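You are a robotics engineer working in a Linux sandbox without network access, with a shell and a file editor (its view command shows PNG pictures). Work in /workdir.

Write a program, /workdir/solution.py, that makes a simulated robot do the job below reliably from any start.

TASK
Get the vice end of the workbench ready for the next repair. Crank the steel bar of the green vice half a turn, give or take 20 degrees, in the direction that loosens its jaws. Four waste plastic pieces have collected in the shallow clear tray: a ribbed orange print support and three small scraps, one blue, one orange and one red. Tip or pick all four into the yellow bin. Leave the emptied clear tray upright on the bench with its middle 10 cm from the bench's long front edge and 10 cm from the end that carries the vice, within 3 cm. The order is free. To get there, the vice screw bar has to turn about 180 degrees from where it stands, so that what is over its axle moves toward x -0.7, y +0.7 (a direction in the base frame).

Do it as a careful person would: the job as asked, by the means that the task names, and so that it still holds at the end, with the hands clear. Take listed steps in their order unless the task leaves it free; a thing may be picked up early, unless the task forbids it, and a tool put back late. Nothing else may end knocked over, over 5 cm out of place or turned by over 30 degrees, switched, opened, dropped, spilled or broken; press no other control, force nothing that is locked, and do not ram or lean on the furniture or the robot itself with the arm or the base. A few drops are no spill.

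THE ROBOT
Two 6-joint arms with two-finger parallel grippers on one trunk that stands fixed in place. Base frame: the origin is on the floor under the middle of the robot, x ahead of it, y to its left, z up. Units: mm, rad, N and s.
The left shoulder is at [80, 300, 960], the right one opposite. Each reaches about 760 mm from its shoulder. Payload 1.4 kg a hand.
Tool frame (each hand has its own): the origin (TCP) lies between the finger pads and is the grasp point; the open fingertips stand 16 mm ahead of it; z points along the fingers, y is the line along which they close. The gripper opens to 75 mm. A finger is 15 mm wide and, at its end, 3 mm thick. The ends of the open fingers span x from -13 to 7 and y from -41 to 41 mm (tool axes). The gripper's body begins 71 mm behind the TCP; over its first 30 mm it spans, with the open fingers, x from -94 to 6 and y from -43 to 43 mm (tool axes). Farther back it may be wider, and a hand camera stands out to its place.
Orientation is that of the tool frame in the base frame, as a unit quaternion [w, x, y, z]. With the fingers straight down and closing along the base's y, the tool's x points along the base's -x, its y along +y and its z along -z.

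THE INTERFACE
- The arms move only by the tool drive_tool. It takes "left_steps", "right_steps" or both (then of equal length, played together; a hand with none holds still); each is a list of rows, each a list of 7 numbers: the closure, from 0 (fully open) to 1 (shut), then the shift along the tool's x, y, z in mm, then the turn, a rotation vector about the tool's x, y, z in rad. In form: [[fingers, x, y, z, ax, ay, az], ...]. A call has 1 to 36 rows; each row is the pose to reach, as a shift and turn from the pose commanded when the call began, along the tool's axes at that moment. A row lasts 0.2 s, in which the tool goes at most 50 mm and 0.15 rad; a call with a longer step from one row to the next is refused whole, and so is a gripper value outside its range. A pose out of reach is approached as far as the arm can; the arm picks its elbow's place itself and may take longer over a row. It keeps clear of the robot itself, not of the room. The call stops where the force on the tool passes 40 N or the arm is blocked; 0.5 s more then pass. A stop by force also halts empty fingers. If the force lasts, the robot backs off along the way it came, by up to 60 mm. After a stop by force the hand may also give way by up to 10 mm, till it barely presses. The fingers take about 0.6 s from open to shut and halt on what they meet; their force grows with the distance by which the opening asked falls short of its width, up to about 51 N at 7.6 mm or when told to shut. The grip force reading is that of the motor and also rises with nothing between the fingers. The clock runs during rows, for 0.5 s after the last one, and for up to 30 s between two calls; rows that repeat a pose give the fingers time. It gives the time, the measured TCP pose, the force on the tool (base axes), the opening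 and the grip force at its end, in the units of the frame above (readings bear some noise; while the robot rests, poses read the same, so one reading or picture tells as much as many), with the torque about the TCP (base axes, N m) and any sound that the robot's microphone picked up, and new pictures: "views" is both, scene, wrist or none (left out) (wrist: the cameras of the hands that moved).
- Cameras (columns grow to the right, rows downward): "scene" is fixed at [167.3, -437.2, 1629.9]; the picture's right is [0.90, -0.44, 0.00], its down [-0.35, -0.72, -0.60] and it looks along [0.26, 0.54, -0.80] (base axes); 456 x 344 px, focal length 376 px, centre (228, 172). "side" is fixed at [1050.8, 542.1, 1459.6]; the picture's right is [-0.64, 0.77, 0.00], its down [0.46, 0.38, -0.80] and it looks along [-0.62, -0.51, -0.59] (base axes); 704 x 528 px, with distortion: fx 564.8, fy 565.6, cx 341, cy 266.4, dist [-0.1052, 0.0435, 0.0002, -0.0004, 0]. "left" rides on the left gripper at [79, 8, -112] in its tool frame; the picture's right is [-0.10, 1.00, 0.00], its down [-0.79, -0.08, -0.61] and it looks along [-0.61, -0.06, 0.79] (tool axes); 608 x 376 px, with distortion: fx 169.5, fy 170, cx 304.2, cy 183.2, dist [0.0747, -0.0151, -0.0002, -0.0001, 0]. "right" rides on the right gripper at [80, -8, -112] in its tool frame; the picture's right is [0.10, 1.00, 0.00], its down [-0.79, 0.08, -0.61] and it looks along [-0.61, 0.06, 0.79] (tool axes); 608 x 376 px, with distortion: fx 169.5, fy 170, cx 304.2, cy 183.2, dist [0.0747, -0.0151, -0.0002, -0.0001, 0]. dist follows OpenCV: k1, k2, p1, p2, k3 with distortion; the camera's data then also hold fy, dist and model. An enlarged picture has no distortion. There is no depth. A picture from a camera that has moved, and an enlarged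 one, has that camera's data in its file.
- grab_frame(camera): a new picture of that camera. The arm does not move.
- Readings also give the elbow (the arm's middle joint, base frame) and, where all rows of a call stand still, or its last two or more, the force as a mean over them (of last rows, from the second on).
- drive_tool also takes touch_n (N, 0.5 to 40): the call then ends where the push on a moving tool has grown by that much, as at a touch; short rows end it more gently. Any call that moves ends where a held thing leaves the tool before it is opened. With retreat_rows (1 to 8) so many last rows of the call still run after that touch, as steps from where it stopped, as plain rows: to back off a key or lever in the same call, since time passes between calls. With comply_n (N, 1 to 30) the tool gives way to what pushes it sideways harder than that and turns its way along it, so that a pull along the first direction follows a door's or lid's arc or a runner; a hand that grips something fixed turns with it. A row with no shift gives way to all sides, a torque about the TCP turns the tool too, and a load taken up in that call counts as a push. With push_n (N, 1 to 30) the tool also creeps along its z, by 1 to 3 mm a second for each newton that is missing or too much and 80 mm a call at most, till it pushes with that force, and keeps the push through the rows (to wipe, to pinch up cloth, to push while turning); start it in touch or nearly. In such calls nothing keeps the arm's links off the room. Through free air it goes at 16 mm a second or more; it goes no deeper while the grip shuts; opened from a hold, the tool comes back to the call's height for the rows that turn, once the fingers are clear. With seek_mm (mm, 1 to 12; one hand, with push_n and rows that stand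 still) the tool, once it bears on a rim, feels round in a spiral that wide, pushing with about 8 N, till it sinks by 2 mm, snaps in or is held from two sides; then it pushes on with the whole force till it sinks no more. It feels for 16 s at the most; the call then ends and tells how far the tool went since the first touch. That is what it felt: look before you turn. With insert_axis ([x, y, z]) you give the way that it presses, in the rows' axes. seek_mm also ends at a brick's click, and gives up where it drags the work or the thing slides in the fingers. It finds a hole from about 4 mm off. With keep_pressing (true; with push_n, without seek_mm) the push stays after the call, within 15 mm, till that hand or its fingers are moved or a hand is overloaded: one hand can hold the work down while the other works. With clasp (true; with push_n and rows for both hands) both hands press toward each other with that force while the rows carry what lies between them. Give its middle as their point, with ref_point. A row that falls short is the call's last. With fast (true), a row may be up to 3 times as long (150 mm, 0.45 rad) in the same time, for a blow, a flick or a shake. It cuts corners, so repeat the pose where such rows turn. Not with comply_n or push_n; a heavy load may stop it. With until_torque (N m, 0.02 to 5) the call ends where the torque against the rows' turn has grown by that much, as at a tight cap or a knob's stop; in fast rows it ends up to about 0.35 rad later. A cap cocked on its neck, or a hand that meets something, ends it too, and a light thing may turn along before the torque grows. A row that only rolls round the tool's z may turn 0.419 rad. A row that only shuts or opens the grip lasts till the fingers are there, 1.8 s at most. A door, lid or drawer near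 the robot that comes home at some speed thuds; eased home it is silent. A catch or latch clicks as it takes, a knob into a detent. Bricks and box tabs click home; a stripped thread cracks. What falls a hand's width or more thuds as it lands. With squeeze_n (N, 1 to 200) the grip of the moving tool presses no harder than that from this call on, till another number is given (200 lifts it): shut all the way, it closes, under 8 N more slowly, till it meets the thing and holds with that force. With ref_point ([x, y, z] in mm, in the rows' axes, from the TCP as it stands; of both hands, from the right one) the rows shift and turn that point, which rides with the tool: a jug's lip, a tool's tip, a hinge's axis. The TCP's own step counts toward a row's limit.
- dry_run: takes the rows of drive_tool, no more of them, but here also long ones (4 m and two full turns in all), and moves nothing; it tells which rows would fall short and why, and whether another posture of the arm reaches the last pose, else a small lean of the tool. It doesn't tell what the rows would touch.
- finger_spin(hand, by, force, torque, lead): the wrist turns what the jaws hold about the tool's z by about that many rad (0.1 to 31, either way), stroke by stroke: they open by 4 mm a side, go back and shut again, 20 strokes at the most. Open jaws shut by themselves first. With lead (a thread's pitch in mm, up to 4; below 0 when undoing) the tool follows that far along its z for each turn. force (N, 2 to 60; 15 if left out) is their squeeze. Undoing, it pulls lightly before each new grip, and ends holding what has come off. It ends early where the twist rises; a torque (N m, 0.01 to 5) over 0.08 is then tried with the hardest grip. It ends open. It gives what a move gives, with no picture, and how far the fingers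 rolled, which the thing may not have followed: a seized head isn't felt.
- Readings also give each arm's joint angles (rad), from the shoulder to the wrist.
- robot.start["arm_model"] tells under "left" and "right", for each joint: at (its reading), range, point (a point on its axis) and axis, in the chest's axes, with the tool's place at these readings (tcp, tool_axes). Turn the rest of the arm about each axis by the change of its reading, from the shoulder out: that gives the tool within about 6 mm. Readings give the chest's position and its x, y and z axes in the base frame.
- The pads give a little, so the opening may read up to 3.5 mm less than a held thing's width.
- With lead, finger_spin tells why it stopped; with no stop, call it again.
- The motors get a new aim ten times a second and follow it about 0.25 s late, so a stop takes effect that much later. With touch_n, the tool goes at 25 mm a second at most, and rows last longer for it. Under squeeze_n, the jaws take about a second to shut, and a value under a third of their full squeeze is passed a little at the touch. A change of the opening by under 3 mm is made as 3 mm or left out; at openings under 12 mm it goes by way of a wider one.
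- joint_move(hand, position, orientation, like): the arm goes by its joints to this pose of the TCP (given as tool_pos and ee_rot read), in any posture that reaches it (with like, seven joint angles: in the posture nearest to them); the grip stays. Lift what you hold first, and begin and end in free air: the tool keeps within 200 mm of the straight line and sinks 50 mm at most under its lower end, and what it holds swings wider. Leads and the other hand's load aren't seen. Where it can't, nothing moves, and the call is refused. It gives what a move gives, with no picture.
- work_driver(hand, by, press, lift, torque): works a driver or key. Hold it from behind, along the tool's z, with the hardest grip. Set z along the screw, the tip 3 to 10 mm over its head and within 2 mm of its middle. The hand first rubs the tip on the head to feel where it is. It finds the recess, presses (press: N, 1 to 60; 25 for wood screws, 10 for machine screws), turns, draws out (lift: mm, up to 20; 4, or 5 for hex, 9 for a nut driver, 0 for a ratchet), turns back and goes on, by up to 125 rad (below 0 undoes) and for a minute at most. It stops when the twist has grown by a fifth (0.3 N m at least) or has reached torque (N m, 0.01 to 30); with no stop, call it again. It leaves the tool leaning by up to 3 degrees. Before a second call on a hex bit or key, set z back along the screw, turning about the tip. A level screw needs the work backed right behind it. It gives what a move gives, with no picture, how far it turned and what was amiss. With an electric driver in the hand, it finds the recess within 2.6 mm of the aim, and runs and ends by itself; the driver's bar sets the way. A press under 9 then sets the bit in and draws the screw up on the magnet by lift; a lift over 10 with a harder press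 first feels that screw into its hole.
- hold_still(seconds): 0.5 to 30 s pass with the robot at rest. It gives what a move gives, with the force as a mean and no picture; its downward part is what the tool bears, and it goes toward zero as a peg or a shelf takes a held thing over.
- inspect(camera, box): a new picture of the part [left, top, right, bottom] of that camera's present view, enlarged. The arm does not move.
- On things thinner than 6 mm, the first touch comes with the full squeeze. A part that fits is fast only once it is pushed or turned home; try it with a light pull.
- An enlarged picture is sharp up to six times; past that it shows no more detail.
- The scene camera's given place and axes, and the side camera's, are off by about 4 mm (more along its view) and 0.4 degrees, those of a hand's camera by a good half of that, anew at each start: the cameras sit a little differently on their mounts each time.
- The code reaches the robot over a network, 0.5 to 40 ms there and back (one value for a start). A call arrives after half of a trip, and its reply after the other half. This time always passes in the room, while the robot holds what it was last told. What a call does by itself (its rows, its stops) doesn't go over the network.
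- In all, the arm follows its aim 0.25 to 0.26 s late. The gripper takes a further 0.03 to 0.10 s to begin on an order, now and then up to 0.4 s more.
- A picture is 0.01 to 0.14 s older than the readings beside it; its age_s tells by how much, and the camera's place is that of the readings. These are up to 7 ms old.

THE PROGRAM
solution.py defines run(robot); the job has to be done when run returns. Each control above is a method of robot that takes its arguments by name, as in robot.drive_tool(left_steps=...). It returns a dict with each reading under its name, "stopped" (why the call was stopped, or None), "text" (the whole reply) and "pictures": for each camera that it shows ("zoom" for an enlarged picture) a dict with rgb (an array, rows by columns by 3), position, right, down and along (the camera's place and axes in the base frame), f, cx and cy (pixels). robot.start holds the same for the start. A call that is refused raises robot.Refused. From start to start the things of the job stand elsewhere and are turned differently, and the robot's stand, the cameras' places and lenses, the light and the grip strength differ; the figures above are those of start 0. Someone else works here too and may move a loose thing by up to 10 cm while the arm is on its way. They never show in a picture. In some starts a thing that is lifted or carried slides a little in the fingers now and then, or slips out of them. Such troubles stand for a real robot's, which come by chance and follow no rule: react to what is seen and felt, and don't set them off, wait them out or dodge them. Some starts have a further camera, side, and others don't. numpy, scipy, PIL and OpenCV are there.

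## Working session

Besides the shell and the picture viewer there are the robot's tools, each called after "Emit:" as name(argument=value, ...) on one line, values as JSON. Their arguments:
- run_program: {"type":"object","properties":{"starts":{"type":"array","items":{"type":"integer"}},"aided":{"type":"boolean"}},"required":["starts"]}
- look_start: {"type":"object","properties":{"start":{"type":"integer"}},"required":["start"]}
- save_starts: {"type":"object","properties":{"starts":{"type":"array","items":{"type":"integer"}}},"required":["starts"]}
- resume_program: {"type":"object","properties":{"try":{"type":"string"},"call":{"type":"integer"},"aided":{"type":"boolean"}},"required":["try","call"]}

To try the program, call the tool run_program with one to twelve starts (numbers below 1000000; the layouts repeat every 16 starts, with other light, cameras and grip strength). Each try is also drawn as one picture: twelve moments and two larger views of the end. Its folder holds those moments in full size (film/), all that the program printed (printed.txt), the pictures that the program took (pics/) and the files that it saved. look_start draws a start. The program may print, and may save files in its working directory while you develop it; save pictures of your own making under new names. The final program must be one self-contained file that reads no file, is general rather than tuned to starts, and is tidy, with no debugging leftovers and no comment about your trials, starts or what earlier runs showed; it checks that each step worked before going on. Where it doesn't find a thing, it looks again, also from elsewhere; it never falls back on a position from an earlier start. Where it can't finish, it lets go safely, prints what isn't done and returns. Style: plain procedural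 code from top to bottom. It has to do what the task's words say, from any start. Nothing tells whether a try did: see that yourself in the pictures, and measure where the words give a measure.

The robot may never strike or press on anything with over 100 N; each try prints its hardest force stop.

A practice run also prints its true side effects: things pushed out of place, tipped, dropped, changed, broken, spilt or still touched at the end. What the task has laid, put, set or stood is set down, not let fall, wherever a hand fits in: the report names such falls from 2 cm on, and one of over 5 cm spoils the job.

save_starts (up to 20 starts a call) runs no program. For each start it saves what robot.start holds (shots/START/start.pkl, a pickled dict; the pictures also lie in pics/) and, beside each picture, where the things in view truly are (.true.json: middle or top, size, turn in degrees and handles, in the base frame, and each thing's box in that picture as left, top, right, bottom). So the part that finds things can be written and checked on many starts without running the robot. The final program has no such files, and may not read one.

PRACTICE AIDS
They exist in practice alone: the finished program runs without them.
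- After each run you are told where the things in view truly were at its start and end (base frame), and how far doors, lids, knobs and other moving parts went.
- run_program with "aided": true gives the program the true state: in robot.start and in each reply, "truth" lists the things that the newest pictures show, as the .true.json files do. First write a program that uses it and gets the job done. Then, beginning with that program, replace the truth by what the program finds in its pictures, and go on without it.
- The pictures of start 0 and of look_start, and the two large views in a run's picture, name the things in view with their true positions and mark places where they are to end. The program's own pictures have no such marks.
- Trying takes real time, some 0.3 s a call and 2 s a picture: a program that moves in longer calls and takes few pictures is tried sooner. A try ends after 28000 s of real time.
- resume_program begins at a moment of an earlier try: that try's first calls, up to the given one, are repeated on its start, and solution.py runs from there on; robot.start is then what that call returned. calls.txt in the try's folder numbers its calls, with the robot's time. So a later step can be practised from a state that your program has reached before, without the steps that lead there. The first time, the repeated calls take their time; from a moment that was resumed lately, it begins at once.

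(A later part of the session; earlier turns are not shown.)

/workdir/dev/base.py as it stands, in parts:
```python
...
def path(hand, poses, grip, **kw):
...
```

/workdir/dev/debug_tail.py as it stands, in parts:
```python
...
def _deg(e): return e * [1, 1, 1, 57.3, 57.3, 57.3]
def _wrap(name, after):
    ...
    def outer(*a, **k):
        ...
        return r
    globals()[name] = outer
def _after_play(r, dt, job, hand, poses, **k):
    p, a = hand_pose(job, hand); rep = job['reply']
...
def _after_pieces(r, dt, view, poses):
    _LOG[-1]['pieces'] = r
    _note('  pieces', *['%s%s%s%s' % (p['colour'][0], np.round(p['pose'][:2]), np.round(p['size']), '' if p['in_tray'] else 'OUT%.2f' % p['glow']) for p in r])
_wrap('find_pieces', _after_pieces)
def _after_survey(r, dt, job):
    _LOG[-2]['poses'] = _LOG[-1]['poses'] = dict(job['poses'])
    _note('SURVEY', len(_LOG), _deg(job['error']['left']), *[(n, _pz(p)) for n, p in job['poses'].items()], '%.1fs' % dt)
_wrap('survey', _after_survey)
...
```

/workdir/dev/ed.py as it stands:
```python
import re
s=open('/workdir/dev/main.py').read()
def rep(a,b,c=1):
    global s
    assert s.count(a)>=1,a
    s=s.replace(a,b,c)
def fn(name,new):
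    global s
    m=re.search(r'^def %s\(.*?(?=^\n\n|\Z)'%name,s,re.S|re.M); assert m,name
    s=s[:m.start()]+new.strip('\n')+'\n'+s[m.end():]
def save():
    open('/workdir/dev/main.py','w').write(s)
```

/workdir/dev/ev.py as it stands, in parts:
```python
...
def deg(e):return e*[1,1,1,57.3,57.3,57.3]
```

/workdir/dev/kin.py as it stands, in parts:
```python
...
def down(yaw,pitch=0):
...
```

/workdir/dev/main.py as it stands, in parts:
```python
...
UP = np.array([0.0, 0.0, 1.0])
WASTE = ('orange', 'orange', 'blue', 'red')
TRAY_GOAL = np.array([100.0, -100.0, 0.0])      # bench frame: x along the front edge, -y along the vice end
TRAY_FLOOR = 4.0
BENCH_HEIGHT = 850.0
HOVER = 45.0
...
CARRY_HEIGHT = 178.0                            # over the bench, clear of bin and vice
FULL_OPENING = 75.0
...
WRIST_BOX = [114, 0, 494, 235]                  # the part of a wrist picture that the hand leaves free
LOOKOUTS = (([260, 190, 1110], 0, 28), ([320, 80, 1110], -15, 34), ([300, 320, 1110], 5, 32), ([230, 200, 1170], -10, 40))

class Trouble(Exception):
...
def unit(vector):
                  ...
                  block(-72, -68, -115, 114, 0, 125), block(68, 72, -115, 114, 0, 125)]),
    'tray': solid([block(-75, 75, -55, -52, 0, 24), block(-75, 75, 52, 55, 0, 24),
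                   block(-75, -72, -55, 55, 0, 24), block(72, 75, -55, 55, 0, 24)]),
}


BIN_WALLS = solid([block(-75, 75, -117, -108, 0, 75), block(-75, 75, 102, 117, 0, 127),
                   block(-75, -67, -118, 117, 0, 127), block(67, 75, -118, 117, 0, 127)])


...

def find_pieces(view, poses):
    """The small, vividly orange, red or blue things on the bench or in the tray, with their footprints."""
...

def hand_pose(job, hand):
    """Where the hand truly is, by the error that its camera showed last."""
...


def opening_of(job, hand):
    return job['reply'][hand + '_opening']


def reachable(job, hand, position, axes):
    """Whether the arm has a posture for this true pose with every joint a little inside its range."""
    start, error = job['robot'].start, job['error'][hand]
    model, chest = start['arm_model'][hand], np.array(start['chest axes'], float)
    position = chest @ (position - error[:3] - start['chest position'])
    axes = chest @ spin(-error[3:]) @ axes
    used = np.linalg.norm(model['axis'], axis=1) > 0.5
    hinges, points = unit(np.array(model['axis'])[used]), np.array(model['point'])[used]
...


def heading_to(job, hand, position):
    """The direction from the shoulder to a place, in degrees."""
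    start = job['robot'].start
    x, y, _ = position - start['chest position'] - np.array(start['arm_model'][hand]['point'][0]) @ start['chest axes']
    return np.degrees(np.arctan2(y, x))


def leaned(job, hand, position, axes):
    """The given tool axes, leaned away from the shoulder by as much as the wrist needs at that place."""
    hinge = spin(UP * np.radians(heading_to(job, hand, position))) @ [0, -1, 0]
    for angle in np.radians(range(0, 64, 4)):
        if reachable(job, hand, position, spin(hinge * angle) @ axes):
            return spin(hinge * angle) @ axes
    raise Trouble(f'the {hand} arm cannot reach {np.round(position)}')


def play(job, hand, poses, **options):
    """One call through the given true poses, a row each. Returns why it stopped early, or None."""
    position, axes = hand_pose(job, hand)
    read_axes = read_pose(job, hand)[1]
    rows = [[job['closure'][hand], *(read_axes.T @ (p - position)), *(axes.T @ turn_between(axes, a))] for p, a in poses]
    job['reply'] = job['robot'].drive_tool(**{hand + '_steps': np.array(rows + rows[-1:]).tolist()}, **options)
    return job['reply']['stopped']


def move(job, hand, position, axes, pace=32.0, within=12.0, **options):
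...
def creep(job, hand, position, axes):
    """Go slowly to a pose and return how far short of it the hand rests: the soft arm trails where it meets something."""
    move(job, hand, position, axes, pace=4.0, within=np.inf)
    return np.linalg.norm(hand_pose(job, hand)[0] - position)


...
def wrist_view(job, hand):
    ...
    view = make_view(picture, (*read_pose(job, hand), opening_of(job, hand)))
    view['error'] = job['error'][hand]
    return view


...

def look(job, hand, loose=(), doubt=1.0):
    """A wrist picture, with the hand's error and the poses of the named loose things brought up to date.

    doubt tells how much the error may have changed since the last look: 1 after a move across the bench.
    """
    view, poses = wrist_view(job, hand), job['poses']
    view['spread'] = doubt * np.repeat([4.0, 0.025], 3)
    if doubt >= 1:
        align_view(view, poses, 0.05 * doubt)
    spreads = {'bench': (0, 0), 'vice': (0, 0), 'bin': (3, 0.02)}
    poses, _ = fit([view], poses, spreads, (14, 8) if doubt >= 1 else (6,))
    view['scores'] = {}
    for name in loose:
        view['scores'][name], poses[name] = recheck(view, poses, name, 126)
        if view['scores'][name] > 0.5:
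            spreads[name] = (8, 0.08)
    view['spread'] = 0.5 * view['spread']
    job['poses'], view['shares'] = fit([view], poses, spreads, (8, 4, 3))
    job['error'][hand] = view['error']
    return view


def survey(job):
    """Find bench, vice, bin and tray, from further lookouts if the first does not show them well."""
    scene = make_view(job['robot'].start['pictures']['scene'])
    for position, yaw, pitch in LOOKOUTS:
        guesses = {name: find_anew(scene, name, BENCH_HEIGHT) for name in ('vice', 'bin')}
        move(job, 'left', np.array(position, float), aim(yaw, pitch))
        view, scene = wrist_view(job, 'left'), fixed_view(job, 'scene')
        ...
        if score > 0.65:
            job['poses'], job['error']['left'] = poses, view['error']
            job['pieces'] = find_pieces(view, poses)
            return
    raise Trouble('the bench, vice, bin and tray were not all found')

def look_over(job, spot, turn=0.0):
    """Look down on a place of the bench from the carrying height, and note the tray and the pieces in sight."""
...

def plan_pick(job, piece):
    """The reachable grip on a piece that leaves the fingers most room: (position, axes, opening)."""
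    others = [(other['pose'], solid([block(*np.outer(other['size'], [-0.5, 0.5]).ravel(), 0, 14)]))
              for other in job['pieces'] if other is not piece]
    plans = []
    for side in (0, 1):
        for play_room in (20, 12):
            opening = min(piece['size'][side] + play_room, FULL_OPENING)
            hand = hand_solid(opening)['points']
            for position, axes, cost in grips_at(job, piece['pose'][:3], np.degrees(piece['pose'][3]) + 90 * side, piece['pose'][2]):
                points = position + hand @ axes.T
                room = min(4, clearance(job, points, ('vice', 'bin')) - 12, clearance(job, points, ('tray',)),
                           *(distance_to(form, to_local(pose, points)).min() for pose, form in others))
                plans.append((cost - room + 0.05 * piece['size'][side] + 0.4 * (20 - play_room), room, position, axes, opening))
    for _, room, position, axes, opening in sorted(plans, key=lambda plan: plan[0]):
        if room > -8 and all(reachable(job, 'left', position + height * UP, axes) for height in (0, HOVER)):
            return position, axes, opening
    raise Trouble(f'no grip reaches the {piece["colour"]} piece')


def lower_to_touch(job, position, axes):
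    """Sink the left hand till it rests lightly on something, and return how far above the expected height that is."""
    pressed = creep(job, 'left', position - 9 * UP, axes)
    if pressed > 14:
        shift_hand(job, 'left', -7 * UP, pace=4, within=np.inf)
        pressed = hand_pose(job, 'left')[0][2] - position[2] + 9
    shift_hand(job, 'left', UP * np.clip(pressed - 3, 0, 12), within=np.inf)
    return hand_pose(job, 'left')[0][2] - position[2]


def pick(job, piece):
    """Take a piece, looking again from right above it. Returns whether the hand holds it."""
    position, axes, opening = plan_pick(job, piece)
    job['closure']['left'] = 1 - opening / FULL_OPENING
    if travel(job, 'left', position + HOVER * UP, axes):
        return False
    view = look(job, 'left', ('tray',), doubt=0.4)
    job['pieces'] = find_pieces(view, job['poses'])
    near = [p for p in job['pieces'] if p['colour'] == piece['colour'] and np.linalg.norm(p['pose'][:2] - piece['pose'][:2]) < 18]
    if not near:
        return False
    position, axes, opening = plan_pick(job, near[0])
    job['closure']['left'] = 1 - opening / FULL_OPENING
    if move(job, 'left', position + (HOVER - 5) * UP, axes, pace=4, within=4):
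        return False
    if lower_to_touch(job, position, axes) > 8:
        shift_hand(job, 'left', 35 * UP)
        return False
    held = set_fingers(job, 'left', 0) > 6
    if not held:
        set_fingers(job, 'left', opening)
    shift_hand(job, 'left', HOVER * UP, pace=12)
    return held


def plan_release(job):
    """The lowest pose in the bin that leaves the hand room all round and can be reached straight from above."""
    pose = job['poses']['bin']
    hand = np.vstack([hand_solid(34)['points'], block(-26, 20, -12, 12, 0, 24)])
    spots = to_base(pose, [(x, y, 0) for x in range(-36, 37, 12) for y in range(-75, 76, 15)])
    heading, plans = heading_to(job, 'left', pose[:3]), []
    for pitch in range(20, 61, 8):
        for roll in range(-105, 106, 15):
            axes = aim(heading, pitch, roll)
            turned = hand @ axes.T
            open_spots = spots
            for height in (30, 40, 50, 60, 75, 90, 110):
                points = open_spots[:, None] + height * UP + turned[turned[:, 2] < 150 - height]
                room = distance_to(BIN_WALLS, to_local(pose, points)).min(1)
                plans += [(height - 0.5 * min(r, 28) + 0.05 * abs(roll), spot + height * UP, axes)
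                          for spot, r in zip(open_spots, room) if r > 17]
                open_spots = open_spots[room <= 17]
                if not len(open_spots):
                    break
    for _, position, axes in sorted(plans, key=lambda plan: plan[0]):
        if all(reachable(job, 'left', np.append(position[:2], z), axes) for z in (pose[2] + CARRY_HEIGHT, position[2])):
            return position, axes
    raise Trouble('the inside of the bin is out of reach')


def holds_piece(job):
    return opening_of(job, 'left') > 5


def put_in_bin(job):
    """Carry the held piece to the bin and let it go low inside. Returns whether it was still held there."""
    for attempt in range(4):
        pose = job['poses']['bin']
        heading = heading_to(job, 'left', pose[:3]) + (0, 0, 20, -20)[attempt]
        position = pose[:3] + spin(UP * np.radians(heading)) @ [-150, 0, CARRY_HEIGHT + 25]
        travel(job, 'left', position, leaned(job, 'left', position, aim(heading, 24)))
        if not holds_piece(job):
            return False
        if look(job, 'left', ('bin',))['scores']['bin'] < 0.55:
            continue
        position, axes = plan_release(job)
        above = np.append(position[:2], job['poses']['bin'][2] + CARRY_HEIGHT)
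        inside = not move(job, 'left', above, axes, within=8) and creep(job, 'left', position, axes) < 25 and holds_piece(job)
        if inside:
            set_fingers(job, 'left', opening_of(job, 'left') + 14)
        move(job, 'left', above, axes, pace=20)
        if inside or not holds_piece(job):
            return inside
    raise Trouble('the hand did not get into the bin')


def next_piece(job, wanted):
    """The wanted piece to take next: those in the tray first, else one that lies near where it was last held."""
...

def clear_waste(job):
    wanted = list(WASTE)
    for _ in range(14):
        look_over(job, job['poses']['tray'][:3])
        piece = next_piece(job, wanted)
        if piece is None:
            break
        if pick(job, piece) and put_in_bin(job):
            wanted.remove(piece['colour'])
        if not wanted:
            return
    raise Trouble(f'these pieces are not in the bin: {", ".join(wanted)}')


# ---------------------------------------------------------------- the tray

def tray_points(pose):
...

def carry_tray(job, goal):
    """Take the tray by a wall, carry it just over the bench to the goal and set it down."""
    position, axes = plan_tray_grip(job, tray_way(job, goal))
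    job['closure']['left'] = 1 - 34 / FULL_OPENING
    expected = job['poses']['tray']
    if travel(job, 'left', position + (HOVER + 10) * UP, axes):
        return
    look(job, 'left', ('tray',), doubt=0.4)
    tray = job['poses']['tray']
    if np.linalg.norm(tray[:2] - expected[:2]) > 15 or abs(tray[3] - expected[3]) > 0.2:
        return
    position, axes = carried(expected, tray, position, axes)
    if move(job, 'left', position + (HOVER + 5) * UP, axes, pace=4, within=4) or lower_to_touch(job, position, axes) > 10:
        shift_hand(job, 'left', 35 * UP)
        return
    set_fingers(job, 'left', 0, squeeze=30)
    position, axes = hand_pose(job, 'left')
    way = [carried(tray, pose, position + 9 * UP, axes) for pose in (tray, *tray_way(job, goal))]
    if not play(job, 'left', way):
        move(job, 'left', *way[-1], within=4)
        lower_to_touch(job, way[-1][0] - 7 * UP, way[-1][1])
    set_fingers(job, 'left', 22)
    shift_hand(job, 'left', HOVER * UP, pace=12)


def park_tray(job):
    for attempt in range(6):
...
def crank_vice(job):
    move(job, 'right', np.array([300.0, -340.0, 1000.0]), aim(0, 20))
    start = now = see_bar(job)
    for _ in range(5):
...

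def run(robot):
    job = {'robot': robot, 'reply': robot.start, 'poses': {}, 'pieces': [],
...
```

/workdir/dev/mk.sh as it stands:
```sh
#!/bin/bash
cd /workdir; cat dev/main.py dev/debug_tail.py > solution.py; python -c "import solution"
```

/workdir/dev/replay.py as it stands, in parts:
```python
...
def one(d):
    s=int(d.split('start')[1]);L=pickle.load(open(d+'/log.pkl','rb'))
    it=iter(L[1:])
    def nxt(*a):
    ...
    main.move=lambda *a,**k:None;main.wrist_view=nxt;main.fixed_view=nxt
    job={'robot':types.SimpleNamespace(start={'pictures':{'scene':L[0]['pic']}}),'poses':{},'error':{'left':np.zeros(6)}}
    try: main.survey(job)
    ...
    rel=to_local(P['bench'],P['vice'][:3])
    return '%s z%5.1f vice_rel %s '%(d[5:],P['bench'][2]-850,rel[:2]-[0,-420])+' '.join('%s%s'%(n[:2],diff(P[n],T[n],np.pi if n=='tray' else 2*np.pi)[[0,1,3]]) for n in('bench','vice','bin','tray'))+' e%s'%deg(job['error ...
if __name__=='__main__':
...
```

```bash
cd /workdir && cp dev/main.py dev/main_v1.py && python - <<'EOF'
import sys;sys.path.insert(0,'dev')
import ed
from ed import rep,fn
rep('''    'tray': solid([block(-75, 75, -55, -52, 0, 24), block(-75, 75, 52, 55, 0, 24),
                   block(-75, -72, -55, 55, 0, 24), block(72, 75, -55, 55, 0, 24)]),
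}


BIN_WALLS = solid([block(-75, 75, -117, -108, 0, 75), block(-75, 75, 102, 117, 0, 127),
                   block(-75, -67, -118, 117, 0, 127), block(67, 75, -118, 117, 0, 127)])
''','''    'tray': solid([block(-75, 75, -55, 55, -40, 24)]),
}
BIN_WALLS = solid([block(-75, 75, -117, -108, 0, 75), block(-75, 75, 102, 117, 0, 127),
                   block(-75, -67, -118, 117, 0, 127), block(67, 75, -118, 117, 0, 127)])
AROUND_TRAY = solid([block(-120, 120, -100, -52, -40, 24), block(-120, 120, 52, 100, -40, 24),
                     block(-120, -72, -100, 100, -40, 24), block(72, 120, -100, 100, -40, 24)])
''')
fn('find_pieces','''
def place_of(poses, point):
    for name, half_size in (('tray', (75, 55)), ('bin', (70, 112))):
        if (abs(to_local(poses[name], point)[:2]) < half_size).all():
            return name
    along, across, _ = to_local(poses['bench'], point)
    return 'bench' if -5 < along < 560 and -480 < across < 5 else None


def find_pieces(view, poses):
    """The small, vividly orange, red or blue things in the tray, in the bin or on the bench, with their footprints."""
    pieces = []
    bright = view['rgb'].max(2)
    for shade in ('warm', 'blue'):
        for blob in blobs(view, shade, 25):
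            hull = cv2.convexHull(blob)[:, 0]
            place = place_of(poses, on_level(view, hull.mean(0), poses['bench'][2] + 10))
            floor = poses['bench'][2] + FLOOR_THICKNESS * (place != 'bench')
            shadows = [cv2.convexHull(on_level(view, hull, floor + height)[:, :2].astype(np.float32)) for height in (0, 12)]
            area, footprint = cv2.intersectConvexConvex(*shadows)
            whole = np.isfinite(sample(view[shade], hull + 3 * unit(hull - hull.mean(0)))).all()
            if place is None or area < 70 or not (whole or place == 'bin'):
                continue
            centre, size, angle = cv2.minAreaRect(footprint)
            inside = (cv2.fillConvexPoly(np.zeros(bright.shape, np.uint8), hull, 1) > 0) & (view[shade] > 0.5)
            core = inside & (view['vivid'] >= np.percentile(view['vivid'][inside], 70))
            red, green, blue = np.median(view['rgb'][core], axis=0)
            colour = 'blue' if shade == 'blue' else 'orange' if green - blue > 0.2 * (red - green) else 'red'
            around = np.median(np.nan_to_num(sample(bright, hull + 0.8 * (hull - hull.mean(0))), nan=255))
            like_scrap = max(size) < 24 and np.percentile(bright[inside], 80) > 1.1 * around
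            like_plastic = max(size) < 52 and min(size) < 27 and np.median(view['vivid'][inside]) > 0.52
            if min(size) > 6 and (like_scrap or like_plastic if place == 'bench' else max(size) < 70):
                pose = np.array([*centre, floor, np.radians(angle)])
                pieces.append({'colour': colour, 'pose': pose, 'size': np.array(size), 'place': place})
    return pieces
''')
ed.s=ed.s.replace('TRAY_FLOOR','FLOOR_THICKNESS')
rep("FLOOR_THICKNESS = 4.0\n","FLOOR_THICKNESS = 4.0                           # of the tray and of the bin\n")
a=ed.s.index('def hand_pose(job, hand):');b=ed.s.index('def opening_of')
ed.s=ed.s[:a]+'''def heading_to(job, hand, position):
    """The direction from the shoulder to a place, in degrees."""
    start = job['robot'].start
    x, y, _ = position - start['chest position'] - np.array(start['arm_model'][hand]['point'][0]) @ start['chest axes']
    return np.degrees(np.arctan2(y, x))


def hand_error(job, hand, position):
    """The shift and turn from a hand's reading to its true pose: as its camera showed last, turned along with the arm."""
    heading, error = job['error'][hand]
    return (error.reshape(2, 3) @ spin(UP * np.radians(heading_to(job, hand, position) - heading)).T).ravel()


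def hand_pose(job, hand):
    position, axes = read_pose(job, hand)
    error = hand_error(job, hand, position)
    return position + error[:3], spin(error[3:]) @ axes


def as_read(job, hand, position, axes):
    error = hand_error(job, hand, position)
    return position - error[:3], spin(-error[3:]) @ axes


'''+ed.s[b:]
a=ed.s.rindex('def heading_to');b=ed.s.index('def leaned')
ed.s=ed.s[:a]+ed.s[b:]
rep('''    start, error = job['robot'].start, job['error'][hand]
    model, chest = start['arm_model'][hand], np.array(start['chest axes'], float)
    position = chest @ (position - error[:3] - start['chest position'])
    axes = chest @ spin(-error[3:]) @ axes
''','''    start = job['robot'].start
    model, chest = start['arm_model'][hand], np.array(start['chest axes'], float)
    position, axes = as_read(job, hand, position, axes)
    position, axes = chest @ (position - start['chest position']), chest @ axes
''')
fn('play','''
def play(job, hand, poses, pace=32.0, **options):
    """One call through the given true poses, in rows no longer than pace. Returns why it stopped early, or None."""
    origin, frame = read_pose(job, hand)
    way = [(origin, frame)] + [as_read(job, hand, *pose) for pose in poses]
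    rows = []
    for (here, now), (there, then) in zip(way, way[1:]):
        turn = turn_between(now, then)
        count = int(np.clip(np.ceil(max(np.linalg.norm(there - here) / pace, np.linalg.norm(turn) / 0.11)), 1, 34))
        for share in np.arange(1, count + 1) / count:
            shift, axes = here + share * (there - here) - origin, spin(share * turn) @ now
            rows.append([job['closure'][hand], *(shift @ frame), *(turn_between(frame, axes) @ frame)])
    job['reply'] = job['robot'].drive_tool(**{hand + '_steps': np.array(rows + rows[-1:]).tolist()}, **options)
    return job['reply']['stopped']
''')
fn('move','''
def move(job, hand, position, axes, pace=32.0, within=12.0):
    """Go straight to a true pose, and once or twice more if the soft arm rests farther off than within."""
    for _ in range(3):
        stopped = play(job, hand, [(position, axes)], pace)
        if stopped or np.linalg.norm(hand_pose(job, hand)[0] - position) < within:
            return stopped
    return None
''')
rep("    move(job, hand, position, axes, pace=4.0, within=np.inf)\n","    play(job, hand, [(position, axes)], pace=4.5)\n")
rep("""    view['error'] = job['error'][hand]
    return view
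""","""    view['error'] = hand_error(job, hand, view['pivot'])
    return view
""")
fn('look','''
def look(job, hand, loose=(), doubt=1.0):
    """A wrist picture, with the hand's error, the poses of the named loose things and the pieces brought up to date.

    doubt tells how much the error may have changed since the last look: 1 after a move across the bench.
    """
    view, poses = wrist_view(job, hand), dict(job['poses'])
    view['spread'] = doubt * np.repeat([4.0, 0.02], 3)
    spreads = {name: spread for name, spread in LANDMARKS.items() if name not in loose}
    expected, fits = view['error'], []
    for span in (0.0, 0.05 * doubt) if doubt >= 1 else (0.0,):
        view['error'] = expected
        align_view(view, {name: poses[name] for name in spreads}, span)
        shares = fit([view], poses, spreads, (14, 8, 4) if doubt >= 1 else (6,))[1]
        fits.append((sum(shares.values()) - 0.15 * len(fits), view['error']))
    view['error'] = max(fits, key=lambda result: result[0])[1]
    view['scores'] = {}
    for name in loose:
        view['scores'][name], poses[name] = recheck(view, poses, name, 126)
        if view['scores'][name] > 0.5:
            spreads[name] = (8, 0.08)
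    view['spread'] = 0.5 * view['spread']
    poses, view['shares'] = fit([view], poses, spreads, (8, 4, 3))
    job['poses'].update({name: poses[name] for name in loose})
    job['error'][hand] = heading_to(job, hand, view['pivot']), view['error']
    job['pieces'] = find_pieces(view, job['poses'])
    return view
''')
rep("LOOKOUTS = (","LANDMARKS = {'bench': (0, 0), 'vice': (0, 0), 'bin': (3, 0.02)}     # how far each may have moved and turned\nLOOKOUTS = (")
rep("""    scene = make_view(job['robot'].start['pictures']['scene'])
""","""    scene = fixed_view(job, 'scene')
""")
rep("""            job['poses'], job['error']['left'] = poses, view['error']
            job['pieces'] = find_pieces(view, poses)
""","""            job['poses'], job['error']['left'] = poses, (heading_to(job, 'left', view['pivot']), view['error'])
""")
fn('look_over','''
def look_over(job, spot, loose=(), turn=0.0):
    """Look down on a place of the bench from the carrying height."""
    heading = heading_to(job, 'left', spot) + turn
    back, height = (70, CARRY_HEIGHT + 35) if 'bin' in loose else (60, CARRY_HEIGHT)
    position = np.append(spot[:2], job['poses']['bench'][2]) + spin(UP * np.radians(heading)) @ [-back, 0, height]
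    travel(job, 'left', position, leaned(job, 'left', position, aim(heading, 20)))
    return look(job, 'left', loose)


def see_loose(job, name):
    """Look down on the tray or the bin, following it if it has been moved, and searching from afar if it is gone."""
    for turn in (0, 0, 25, -25, 0):
        before = job['poses'][name]
        if look_over(job, before[:3], (name,), turn)['scores'][name] < 0.6:
            survey(job)
        elif np.linalg.norm(job['poses'][name] - before) < 20:
            return
    raise Trouble(f'the {name} was not found again')
''')
fn('plan_pick','''
def plan_pick(job, piece):
    """The reachable grip on a piece that leaves the fingers most room: (position, axes, opening)."""
    things = [(job['poses']['tray'], AROUND_TRAY if piece['place'] == 'tray' else SOLIDS['tray'])]
    things += [(other['pose'], solid([block(*np.outer(other['size'], [-0.5, 0.5]).ravel(), -20, 14)]))
               for other in job['pieces'] if other is not piece]
    now, plans = hand_pose(job, 'left')[1], []
    for side in (0, 1):
        for play_room in (20, 11):
            opening = min(piece['size'][side] + play_room, FULL_OPENING)
            hand = hand_solid(opening)['points']
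            shifts = np.array([(x, y, 0) for x in (0, -4, 4) for y in (0, -0.2 * play_room, 0.2 * play_room)])
            extra = 0.05 * piece['size'][side] + 0.4 * (20 - play_room) + 0.4 * abs(shifts).sum(1)
            for centred, axes, cost in grips_at(job, piece['pose'][:3], np.degrees(piece['pose'][3]) + 90 * side, piece['pose'][2]):
                positions = centred + shifts @ axes.T * [1, 1, 0]
                points = hand @ axes.T
                low = positions[:, None] + points[points[:, 2] < 30]
                room = np.minimum(clearance(job, positions[:, None] + points, ('vice', 'bin')) - 10, 4)
                room = np.min([room, *(distance_to(form, to_local(pose, low)).min(1) for pose, form in things)], axis=0)
                costs = cost + extra - room - 2 * np.minimum(room, 0) + np.linalg.norm(turn_between(now, axes))
                plans.append((costs.min(), room[costs.argmin()], positions[costs.argmin()], axes, opening))
    for _, room, position, axes, opening in sorted(plans, key=lambda plan: plan[0]):
        if room > -9 and all(reachable(job, 'left', position + height * UP, axes) for height in (0, HOVER)):
            return position, axes, opening
    raise Trouble(f'no grip reaches the {piece["colour"]} piece')
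''')
fn('lower_to_touch','''
def lower_to_touch(job, position, axes):
    """Sink the left hand till it rests lightly on something, and return how far above the expected height that is."""
    if creep(job, 'left', position - 8 * UP, axes) > 12:
        here, now = hand_pose(job, 'left')
        creep(job, 'left', here - 6 * UP, now)
    return hand_pose(job, 'left')[0][2] - position[2]
''')
fn('pick','''
def pick(job, piece):
    """Take a piece, looking again from right above it till the grip is settled. Returns whether the hand holds it."""
    position, axes, opening = plan_pick(job, piece)
    for _ in range(3):
        job['closure']['left'] = 1 - opening / FULL_OPENING
        if travel(job, 'left', position + HOVER * UP, axes):
            return False
        look(job, 'left', ('tray',), doubt=0.4)
        near = [other for other in job['pieces'] if np.linalg.norm(other['pose'][:2] - piece['pose'][:2]) < 15]
        if not near:
            return False
        piece, before = near[0], axes
        position, axes, opening = plan_pick(job, piece)
        if np.linalg.norm(turn_between(before, axes)) < 0.4:
            break
    else:
        return False
    job['closure']['left'] = 1 - opening / FULL_OPENING
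    there = not move(job, 'left', position + (HOVER - 8) * UP, axes, pace=4, within=5) and lower_to_touch(job, position, axes) < 13
    held = there and set_fingers(job, 'left', 0) > 6
    if not held:
        set_fingers(job, 'left', opening)
    shift_hand(job, 'left', HOVER * UP, pace=12, within=20)
    return held and holds_piece(job)
''')
fn('plan_release','''
def plan_release(job):
    """The lowest pose in the bin that leaves the hand room all round and can be reached straight from above."""
    pose = job['poses']['bin']
    hand = np.vstack([hand_solid(34)['points'], block(-26, 20, -12, 12, 0, 24)])
    spots = to_base(pose, [(x, y, 0) for x in (-24, 0, 24) for y in range(-60, 61, 20)])
    heading, plans = heading_to(job, 'left', pose[:3]), []
    for pitch in (12, 24, 36, 48, 60):
        for roll in range(-90, 91, 30):
            axes = aim(heading, pitch, roll)
            turned = hand @ axes.T
            for height in (45, 60, 75, 90, 105, 120):
                points = spots[:, None] + height * UP + turned[turned[:, 2] < 155 - height]
                room = distance_to(BIN_WALLS, to_local(pose, points)).min(1)
                if room.max() > 17:
                    cost = height - 0.5 * min(room.max(), 30) + 0.1 * abs(roll)
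                    plans.append((cost, spots[room.argmax()] + height * UP, axes))
                    break
    for _, position, axes in sorted(plans, key=lambda plan: plan[0]):
        if all(reachable(job, 'left', np.append(position[:2], z), axes) for z in (pose[2] + CARRY_HEIGHT, position[2])):
            return position, axes
    raise Trouble('the inside of the bin is out of reach')
''')
fn('holds_piece','''
def holds_piece(job):
    return job['closure']['left'] == 1 and opening_of(job, 'left') > 5
''')
fn('put_in_bin','''
def put_in_bin(job):
    """Carry the held piece to the bin and let it go low inside. Returns whether it was still held there."""
    for _ in range(4):
        see_loose(job, 'bin')
        if not holds_piece(job):
            return False
        pose = job['poses']['bin']
        position, axes = plan_release(job)
        above = np.append(position[:2], pose[2] + CARRY_HEIGHT)
        inside = not move(job, 'left', above, axes, within=10) and creep(job, 'left', position, axes) < 25
        look(job, 'left', ('bin',), doubt=0.4)
        inside = inside and np.linalg.norm(job['poses']['bin'] - pose) < 20 and holds_piece(job)
        if inside:
            set_fingers(job, 'left', opening_of(job, 'left') + 14)
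        move(job, 'left', above, axes, pace=20, within=20)
        if inside:
            return True
    raise Trouble('the hand did not get into the bin')
''')
fn('next_piece','''
def pieces_at(job, place):
    return [piece for piece in job['pieces'] if piece['place'] == place]


def next_piece(job, wanted):
    """A piece in the tray, else one of the wanted colours, sought from several sides between the tray and the bin."""
    see_loose(job, 'tray')
    tray, towards = job['poses']['tray'][:3], job['poses']['bin'][:3] - job['poses']['tray'][:3]
    outlooks = [(tray + share * towards, turn) for share, turn in SEARCH] if wanted else []
    while True:
        found = pieces_at(job, 'tray') or [piece for piece in pieces_at(job, 'bench') if piece['colour'] in wanted]
        if found or not outlooks:
            return min(found, key=lambda piece: np.linalg.norm(piece['pose'][:3] - tray), default=None)
        spot, turn = outlooks.pop(0)
        look_over(job, spot, (), turn)
''')
rep("LANDMARKS = {","SEARCH = ((0.45, 0), (0, 40), (0.45, 50), (0.45, -45), (0, -40), (-0.3, 0))   # share of the way to the bin, turn\nLANDMARKS = {")
fn('clear_waste','''
def clear_waste(job):
    wanted = list(WASTE)
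    for _ in range(14):
        piece = next_piece(job, wanted)
        if piece is None:
            break
        if pick(job, piece) and put_in_bin(job) and piece['colour'] in wanted:
            wanted.remove(piece['colour'])
    if wanted:
        see_loose(job, 'bin')
        seen = [piece['colour'] for piece in pieces_at(job, 'bin')]
        missing = [colour for colour in wanted if seen.count(colour) < WASTE.count(colour)]
        if missing:
            raise Trouble(f'these pieces are not seen in the bin: {", ".join(missing)}')
''')
fn('carry_tray','''
def carry_tray(job, goal):
    """Take the tray by a wall, carry it just over the bench to the goal and set it down."""
    position, axes = plan_tray_grip(job, tray_way(job, goal))
    job['closure']['left'] = 1 - 34 / FULL_OPENING
    expected = job['poses']['tray']
    if travel(job, 'left', position + (HOVER + 10) * UP, axes):
        return
    score = look(job, 'left', ('tray',), doubt=0.4)['scores']['tray']
    tray = job['poses']['tray']
    if score < 0.5 or np.linalg.norm(tray[:2] - expected[:2]) > 15 or abs(tray[3] - expected[3]) > 0.2:
        return
    position, axes = carried(expected, tray, position, axes)
    there = not move(job, 'left', position + HOVER * UP, axes, pace=4, within=5) and lower_to_touch(job, position, axes) < 13
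    if there and set_fingers(job, 'left', 0, squeeze=30) > 0.8:
        position, axes = hand_pose(job, 'left')
        way = [carried(tray, pose, position + 12 * UP, axes) for pose in (tray, *tray_way(job, goal))]
        if not play(job, 'left', way):
            creep(job, 'left', *way[-1])
            creep(job, 'left', way[-1][0] - 18 * UP, way[-1][1])
        job['poses']['tray'] = goal
    set_fingers(job, 'left', 22)
    shift_hand(job, 'left', HOVER * UP, pace=12, within=20)
''')
fn('park_tray','''
def tray_miss(job, pose):
    return np.linalg.norm(to_local(job['poses']['bench'], pose[:3])[:2] - TRAY_GOAL[:2])


def park_tray(job):
    see_loose(job, 'bin')
    see_loose(job, 'tray')
    if pieces_at(job, 'tray'):
        raise Trouble('the tray is not empty, so it stays where it is')
    for _ in range(6):
        goal = plan_tray_goal(job)
        if tray_miss(job, job['poses']['tray']) < max(12, tray_miss(job, goal) + 4):
            return
        carry_tray(job, goal)
        see_loose(job, 'tray')
    if tray_miss(job, job['poses']['tray']) > 25:
        raise Trouble('the tray is not at its place')
''')
rep("""    move(job, 'right', np.array([300.0, -340.0, 1000.0]), aim(0, 20))
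    start = now""","""    move(job, 'right', REST['right'], aim(0, 20))
    start = now""")
rep("SEARCH = (","REST = {'left': np.array([270.0, 300.0, 1040.0]), 'right': np.array([300.0, -340.0, 1000.0])}\nSEARCH = (")
a=ed.s.index('def run(robot):')
ed.s=ed.s[:a]+'''def withdraw_left(job):
    """Put a piece that is still held back into the tray, let go, and take the hand away from the bench."""
    if holds_piece(job):
        position = job['poses']['tray'][:3] + 22 * UP
        axes = leaned(job, 'left', position + HOVER * UP, aim(heading_to(job, 'left', position), 20))
        travel(job, 'left', position + HOVER * UP, axes)
        lower_to_touch(job, position, axes)
    set_fingers(job, 'left', 34)
    travel(job, 'left', REST['left'], aim(0, 20))


def withdraw_right(job):
    set_fingers(job, 'right', 36)
    move(job, 'right', REST['right'], aim(0, 20))


def attempt(job, step):
    try:
        step(job)
    except (Trouble, job['robot'].Refused) as trouble:
        print(f'Not done ({step.__name__}): {trouble}')
        return False
    return True


def run(robot):
    job = {'robot': robot, 'reply': robot.start, 'poses': {}, 'pieces': [], 'closure': {'left': 0.6, 'right': 0.5},
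           'error': dict.fromkeys(('left', 'right'), (0.0, np.zeros(6)))}
    move(job, 'left', np.array([280.0, 310.0, 980.0]), aim(0, 10))
    if not attempt(job, survey):
        print('Not done: the waste, the tray and the vice')
        return
    for step in (clear_waste, withdraw_left, park_tray, withdraw_left, crank_vice, withdraw_right):
        attempt(job, step)
'''
ed.save()
d=open('dev/debug_tail.py').read()
d=d.replace("def _after_play(r, dt, job, hand, poses, **k):","def _after_play(r, dt, job, hand, poses, *a_, **k):")
d=d.replace("'' if p['in_tray'] else 'OUT%.2f' % p['glow']","'' if p['place'] == 'tray' else p['place']")
d=d.replace("_deg(job['error']['left'])","_deg(job['error']['left'][1])")
d=d.replace("    globals()[name] = outer","    outer.__name__ = name\n    globals()[name] = outer")
open('dev/debug_tail.py','w').write(d)
r=open('dev/replay.py').read()
r=r.replace("it=iter(L[1:])","it=iter(L)").replace("'error':{'left':np.zeros(6)}}","'error':{'left':(0,np.zeros(6))}};job['robot'].start=start(0)").replace("deg(job['error']['left'])","deg(job['error']['left'][1])")
open('dev/replay.py','w').write(r)
EOF
bash dev/mk.sh; python -m pyflakes dev/main.py 2>&1 | head; cat dev/t_plan.py
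```

```text
python3.13: No module named pyflakes
import sys;sys.path.insert(0,'dev')
from ev import *
class R:pass
for s in range(16):
    r=R();r.start=start(s);tp=true_poses(s);th=truth(s)
    job={'robot':r,'reply':r.start,'poses':tp,'error':{'left':np.zeros(6),'right':np.zeros(6)}}
    job['pieces']=[{'colour':n,'pose':np.r_[th[n]['centre'][:2],854,np.radians(135)],'size':np.array(th[n]['size'][:2]),'in_tray':True} for n in('blue','red','orange','snapped print support')]
    t0=time.time();p,a=plan_release(job);t1=time.time()
    pit=lambda a:int(round(np.degrees(np.arccos(-a[2,2]))))
    pk=[plan_pick(job,q) for q in job['pieces']];t2=time.time()
    g=plan_tray_goal(job);w=tray_way(job,g);tg=plan_tray_grip(job,w);t3=time.time()
    print(s,to_local(tp['bin'],p),pit(a),'%.1fs'%(t1-t0),[(pit(x[1]),int(x[2])) for x in pk],'%.1fs'%(t2-t1),to_local(tp['bench'],g[:3]),int(np.degrees(g[3])),'%.0f'%clearance(job,tray_points(g),('bin',)),to_local(tp['tray'],tg[0]),pit(tg[1]),'%.1fs'%(t3-t2),
      [a for a in range(-20,201,20) if not reachable(job,'right',*crank_pose(job,a))],[a for a in range(-20,201,20) if not reachable(job,'right',*crank_pose(job,a,55))])
```

```bash
cd /workdir && sed -i "s/solid(\[block(-75, 75, -55, 55, -40, 24)\])/solid([block(-75, 75, -55, 55, 0, 24)])/" dev/main.py && sed -i "s/'error':{'left':np.zeros(6),'right':np.zeros(6)}/'error':dict.fromkeys(('left','right'),(0,np.zeros(6)))/; s/'in_tray':True/'place':'tray'/" dev/t_plan.py && python dev/t_plan.py && bash dev/mk.sh
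```

```text
0 [  0. -20.  90.] 36 0.4s [(20, 34), (20, 38), (20, 36), (20, 38)] 0.9s [ 100. -100.    0.] 135 94 [ 6.2 53.  20.7] 20 0.3s [200] [200]
1 [-24. -40.  90.] 24 0.3s [(20, 34), (20, 38), (20, 36), (20, 38)] 0.8s [ 100. -100.    0.] 135 36 [ 6.2 53.  20.7] 20 0.3s [200] [200]
2 [  0. -40. 105.] 48 0.4s [(28, 34), (28, 38), (20, 36), (20, 38)] 0.8s [ 100. -100.    0.] 135 144 [ 6.2 53.  20.7] 20 0.3s [200] [200]
3 [ -0. -20. 105.] 48 0.4s [(20, 34), (20, 38), (20, 36), (20, 38)] 0.8s [ 100. -100.    0.] 135 60 [ 6.2 53.  20.7] 20 0.3s [200] [200]
4 [ -0. -20.  90.] 36 0.3s [(20, 34), (20, 38), (20, 36), (20, 38)] 0.8s [ 100. -100.    0.] 135 72 [ 6.2 53.  20.7] 20 0.3s [200] [200]
5 [  0.  40. 120.] 48 0.4s [(28, 34), (20, 38), (20, 36), (20, 38)] 0.8s [ 100. -100.    0.] 135 25 [ 6.2 53.  20.7] 20 0.3s [200] [200]
6 [  0. -60. 105.] 36 0.3s [(28, 34), (28, 38), (20, 36), (20, 38)] 0.8s [ 100. -100.    0.] 135 25 [ 6.2 53.  20.7] 20 0.3s [200] [200]
7 [-24. -40.  90.] 24 0.3s [(28, 34), (28, 38), (20, 36), (20, 38)] 0.8s [  91.5 -102.8    0. ] 165 11 [ 6.2 53.  20.7] 20 0.3s [200] [200]
8 [ -0.  20. 105.] 36 0.4s [(20, 34), (20, 38), (20, 36), (20, 38)] 0.8s [ 100. -100.    0.] 135 36 [ 6.2 53.  20.7] 20 0.3s [200] [200]
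9 [  0. -40.  75.] 24 0.3s [(20, 34), (20, 38), (20, 36), (20, 38)] 0.8s [ 100. -100.    0.] 135 18 [ 6.2 53.  20.7] 20 0.3s [200] [200]
10 [24. 40. 90.] 36 0.3s [(20, 34), (20, 38), (20, 36), (20, 38)] 0.8s [ 100. -100.    0.] 135 127 [ 6.2 53.  20.7] 20 0.3s [200] [200]
11 [ -0. -40.  90.] 36 0.3s [(20, 34), (20, 38), (20, 36), (20, 38)] 0.8s [ 100. -100.    0.] 135 37 [ 6.2 53.  20.7] 20 0.3s [200] [200]
12 [ 24. -40.  90.] 24 0.3s [(20, 34), (20, 38), (20, 36), (20, 38)] 0.8s [ 100. -100.    0.] 135 16 [ 6.2 53.  20.7] 20 0.3s [200] [200]
13 [  0. -60.  90.] 36 0.3s [(20, 34), (20, 38), (20, 36), (20, 38)] 0.8s [ 100. -100.    0.] 135 110 [ 6.2 53.  20.7] 20 0.3s [200] [200]
14 [  0. -60.  90.] 24 0.3s [(28, 34), (20, 38), (20, 36), (20, 38)] 0.8s [ 100. -100.    0.] 135 25 [ 6.2 53.  20.7] 20 0.3s [200] [200]
15 [ -0.  40. 120.] 36 0.4s [(20, 34), (20, 38), (20, 36), (20, 38)] 0.8s [ 100. -100.    0.] 135 41 [ 6.2 53.  20.7] 20 0.3s [200] [200]
```

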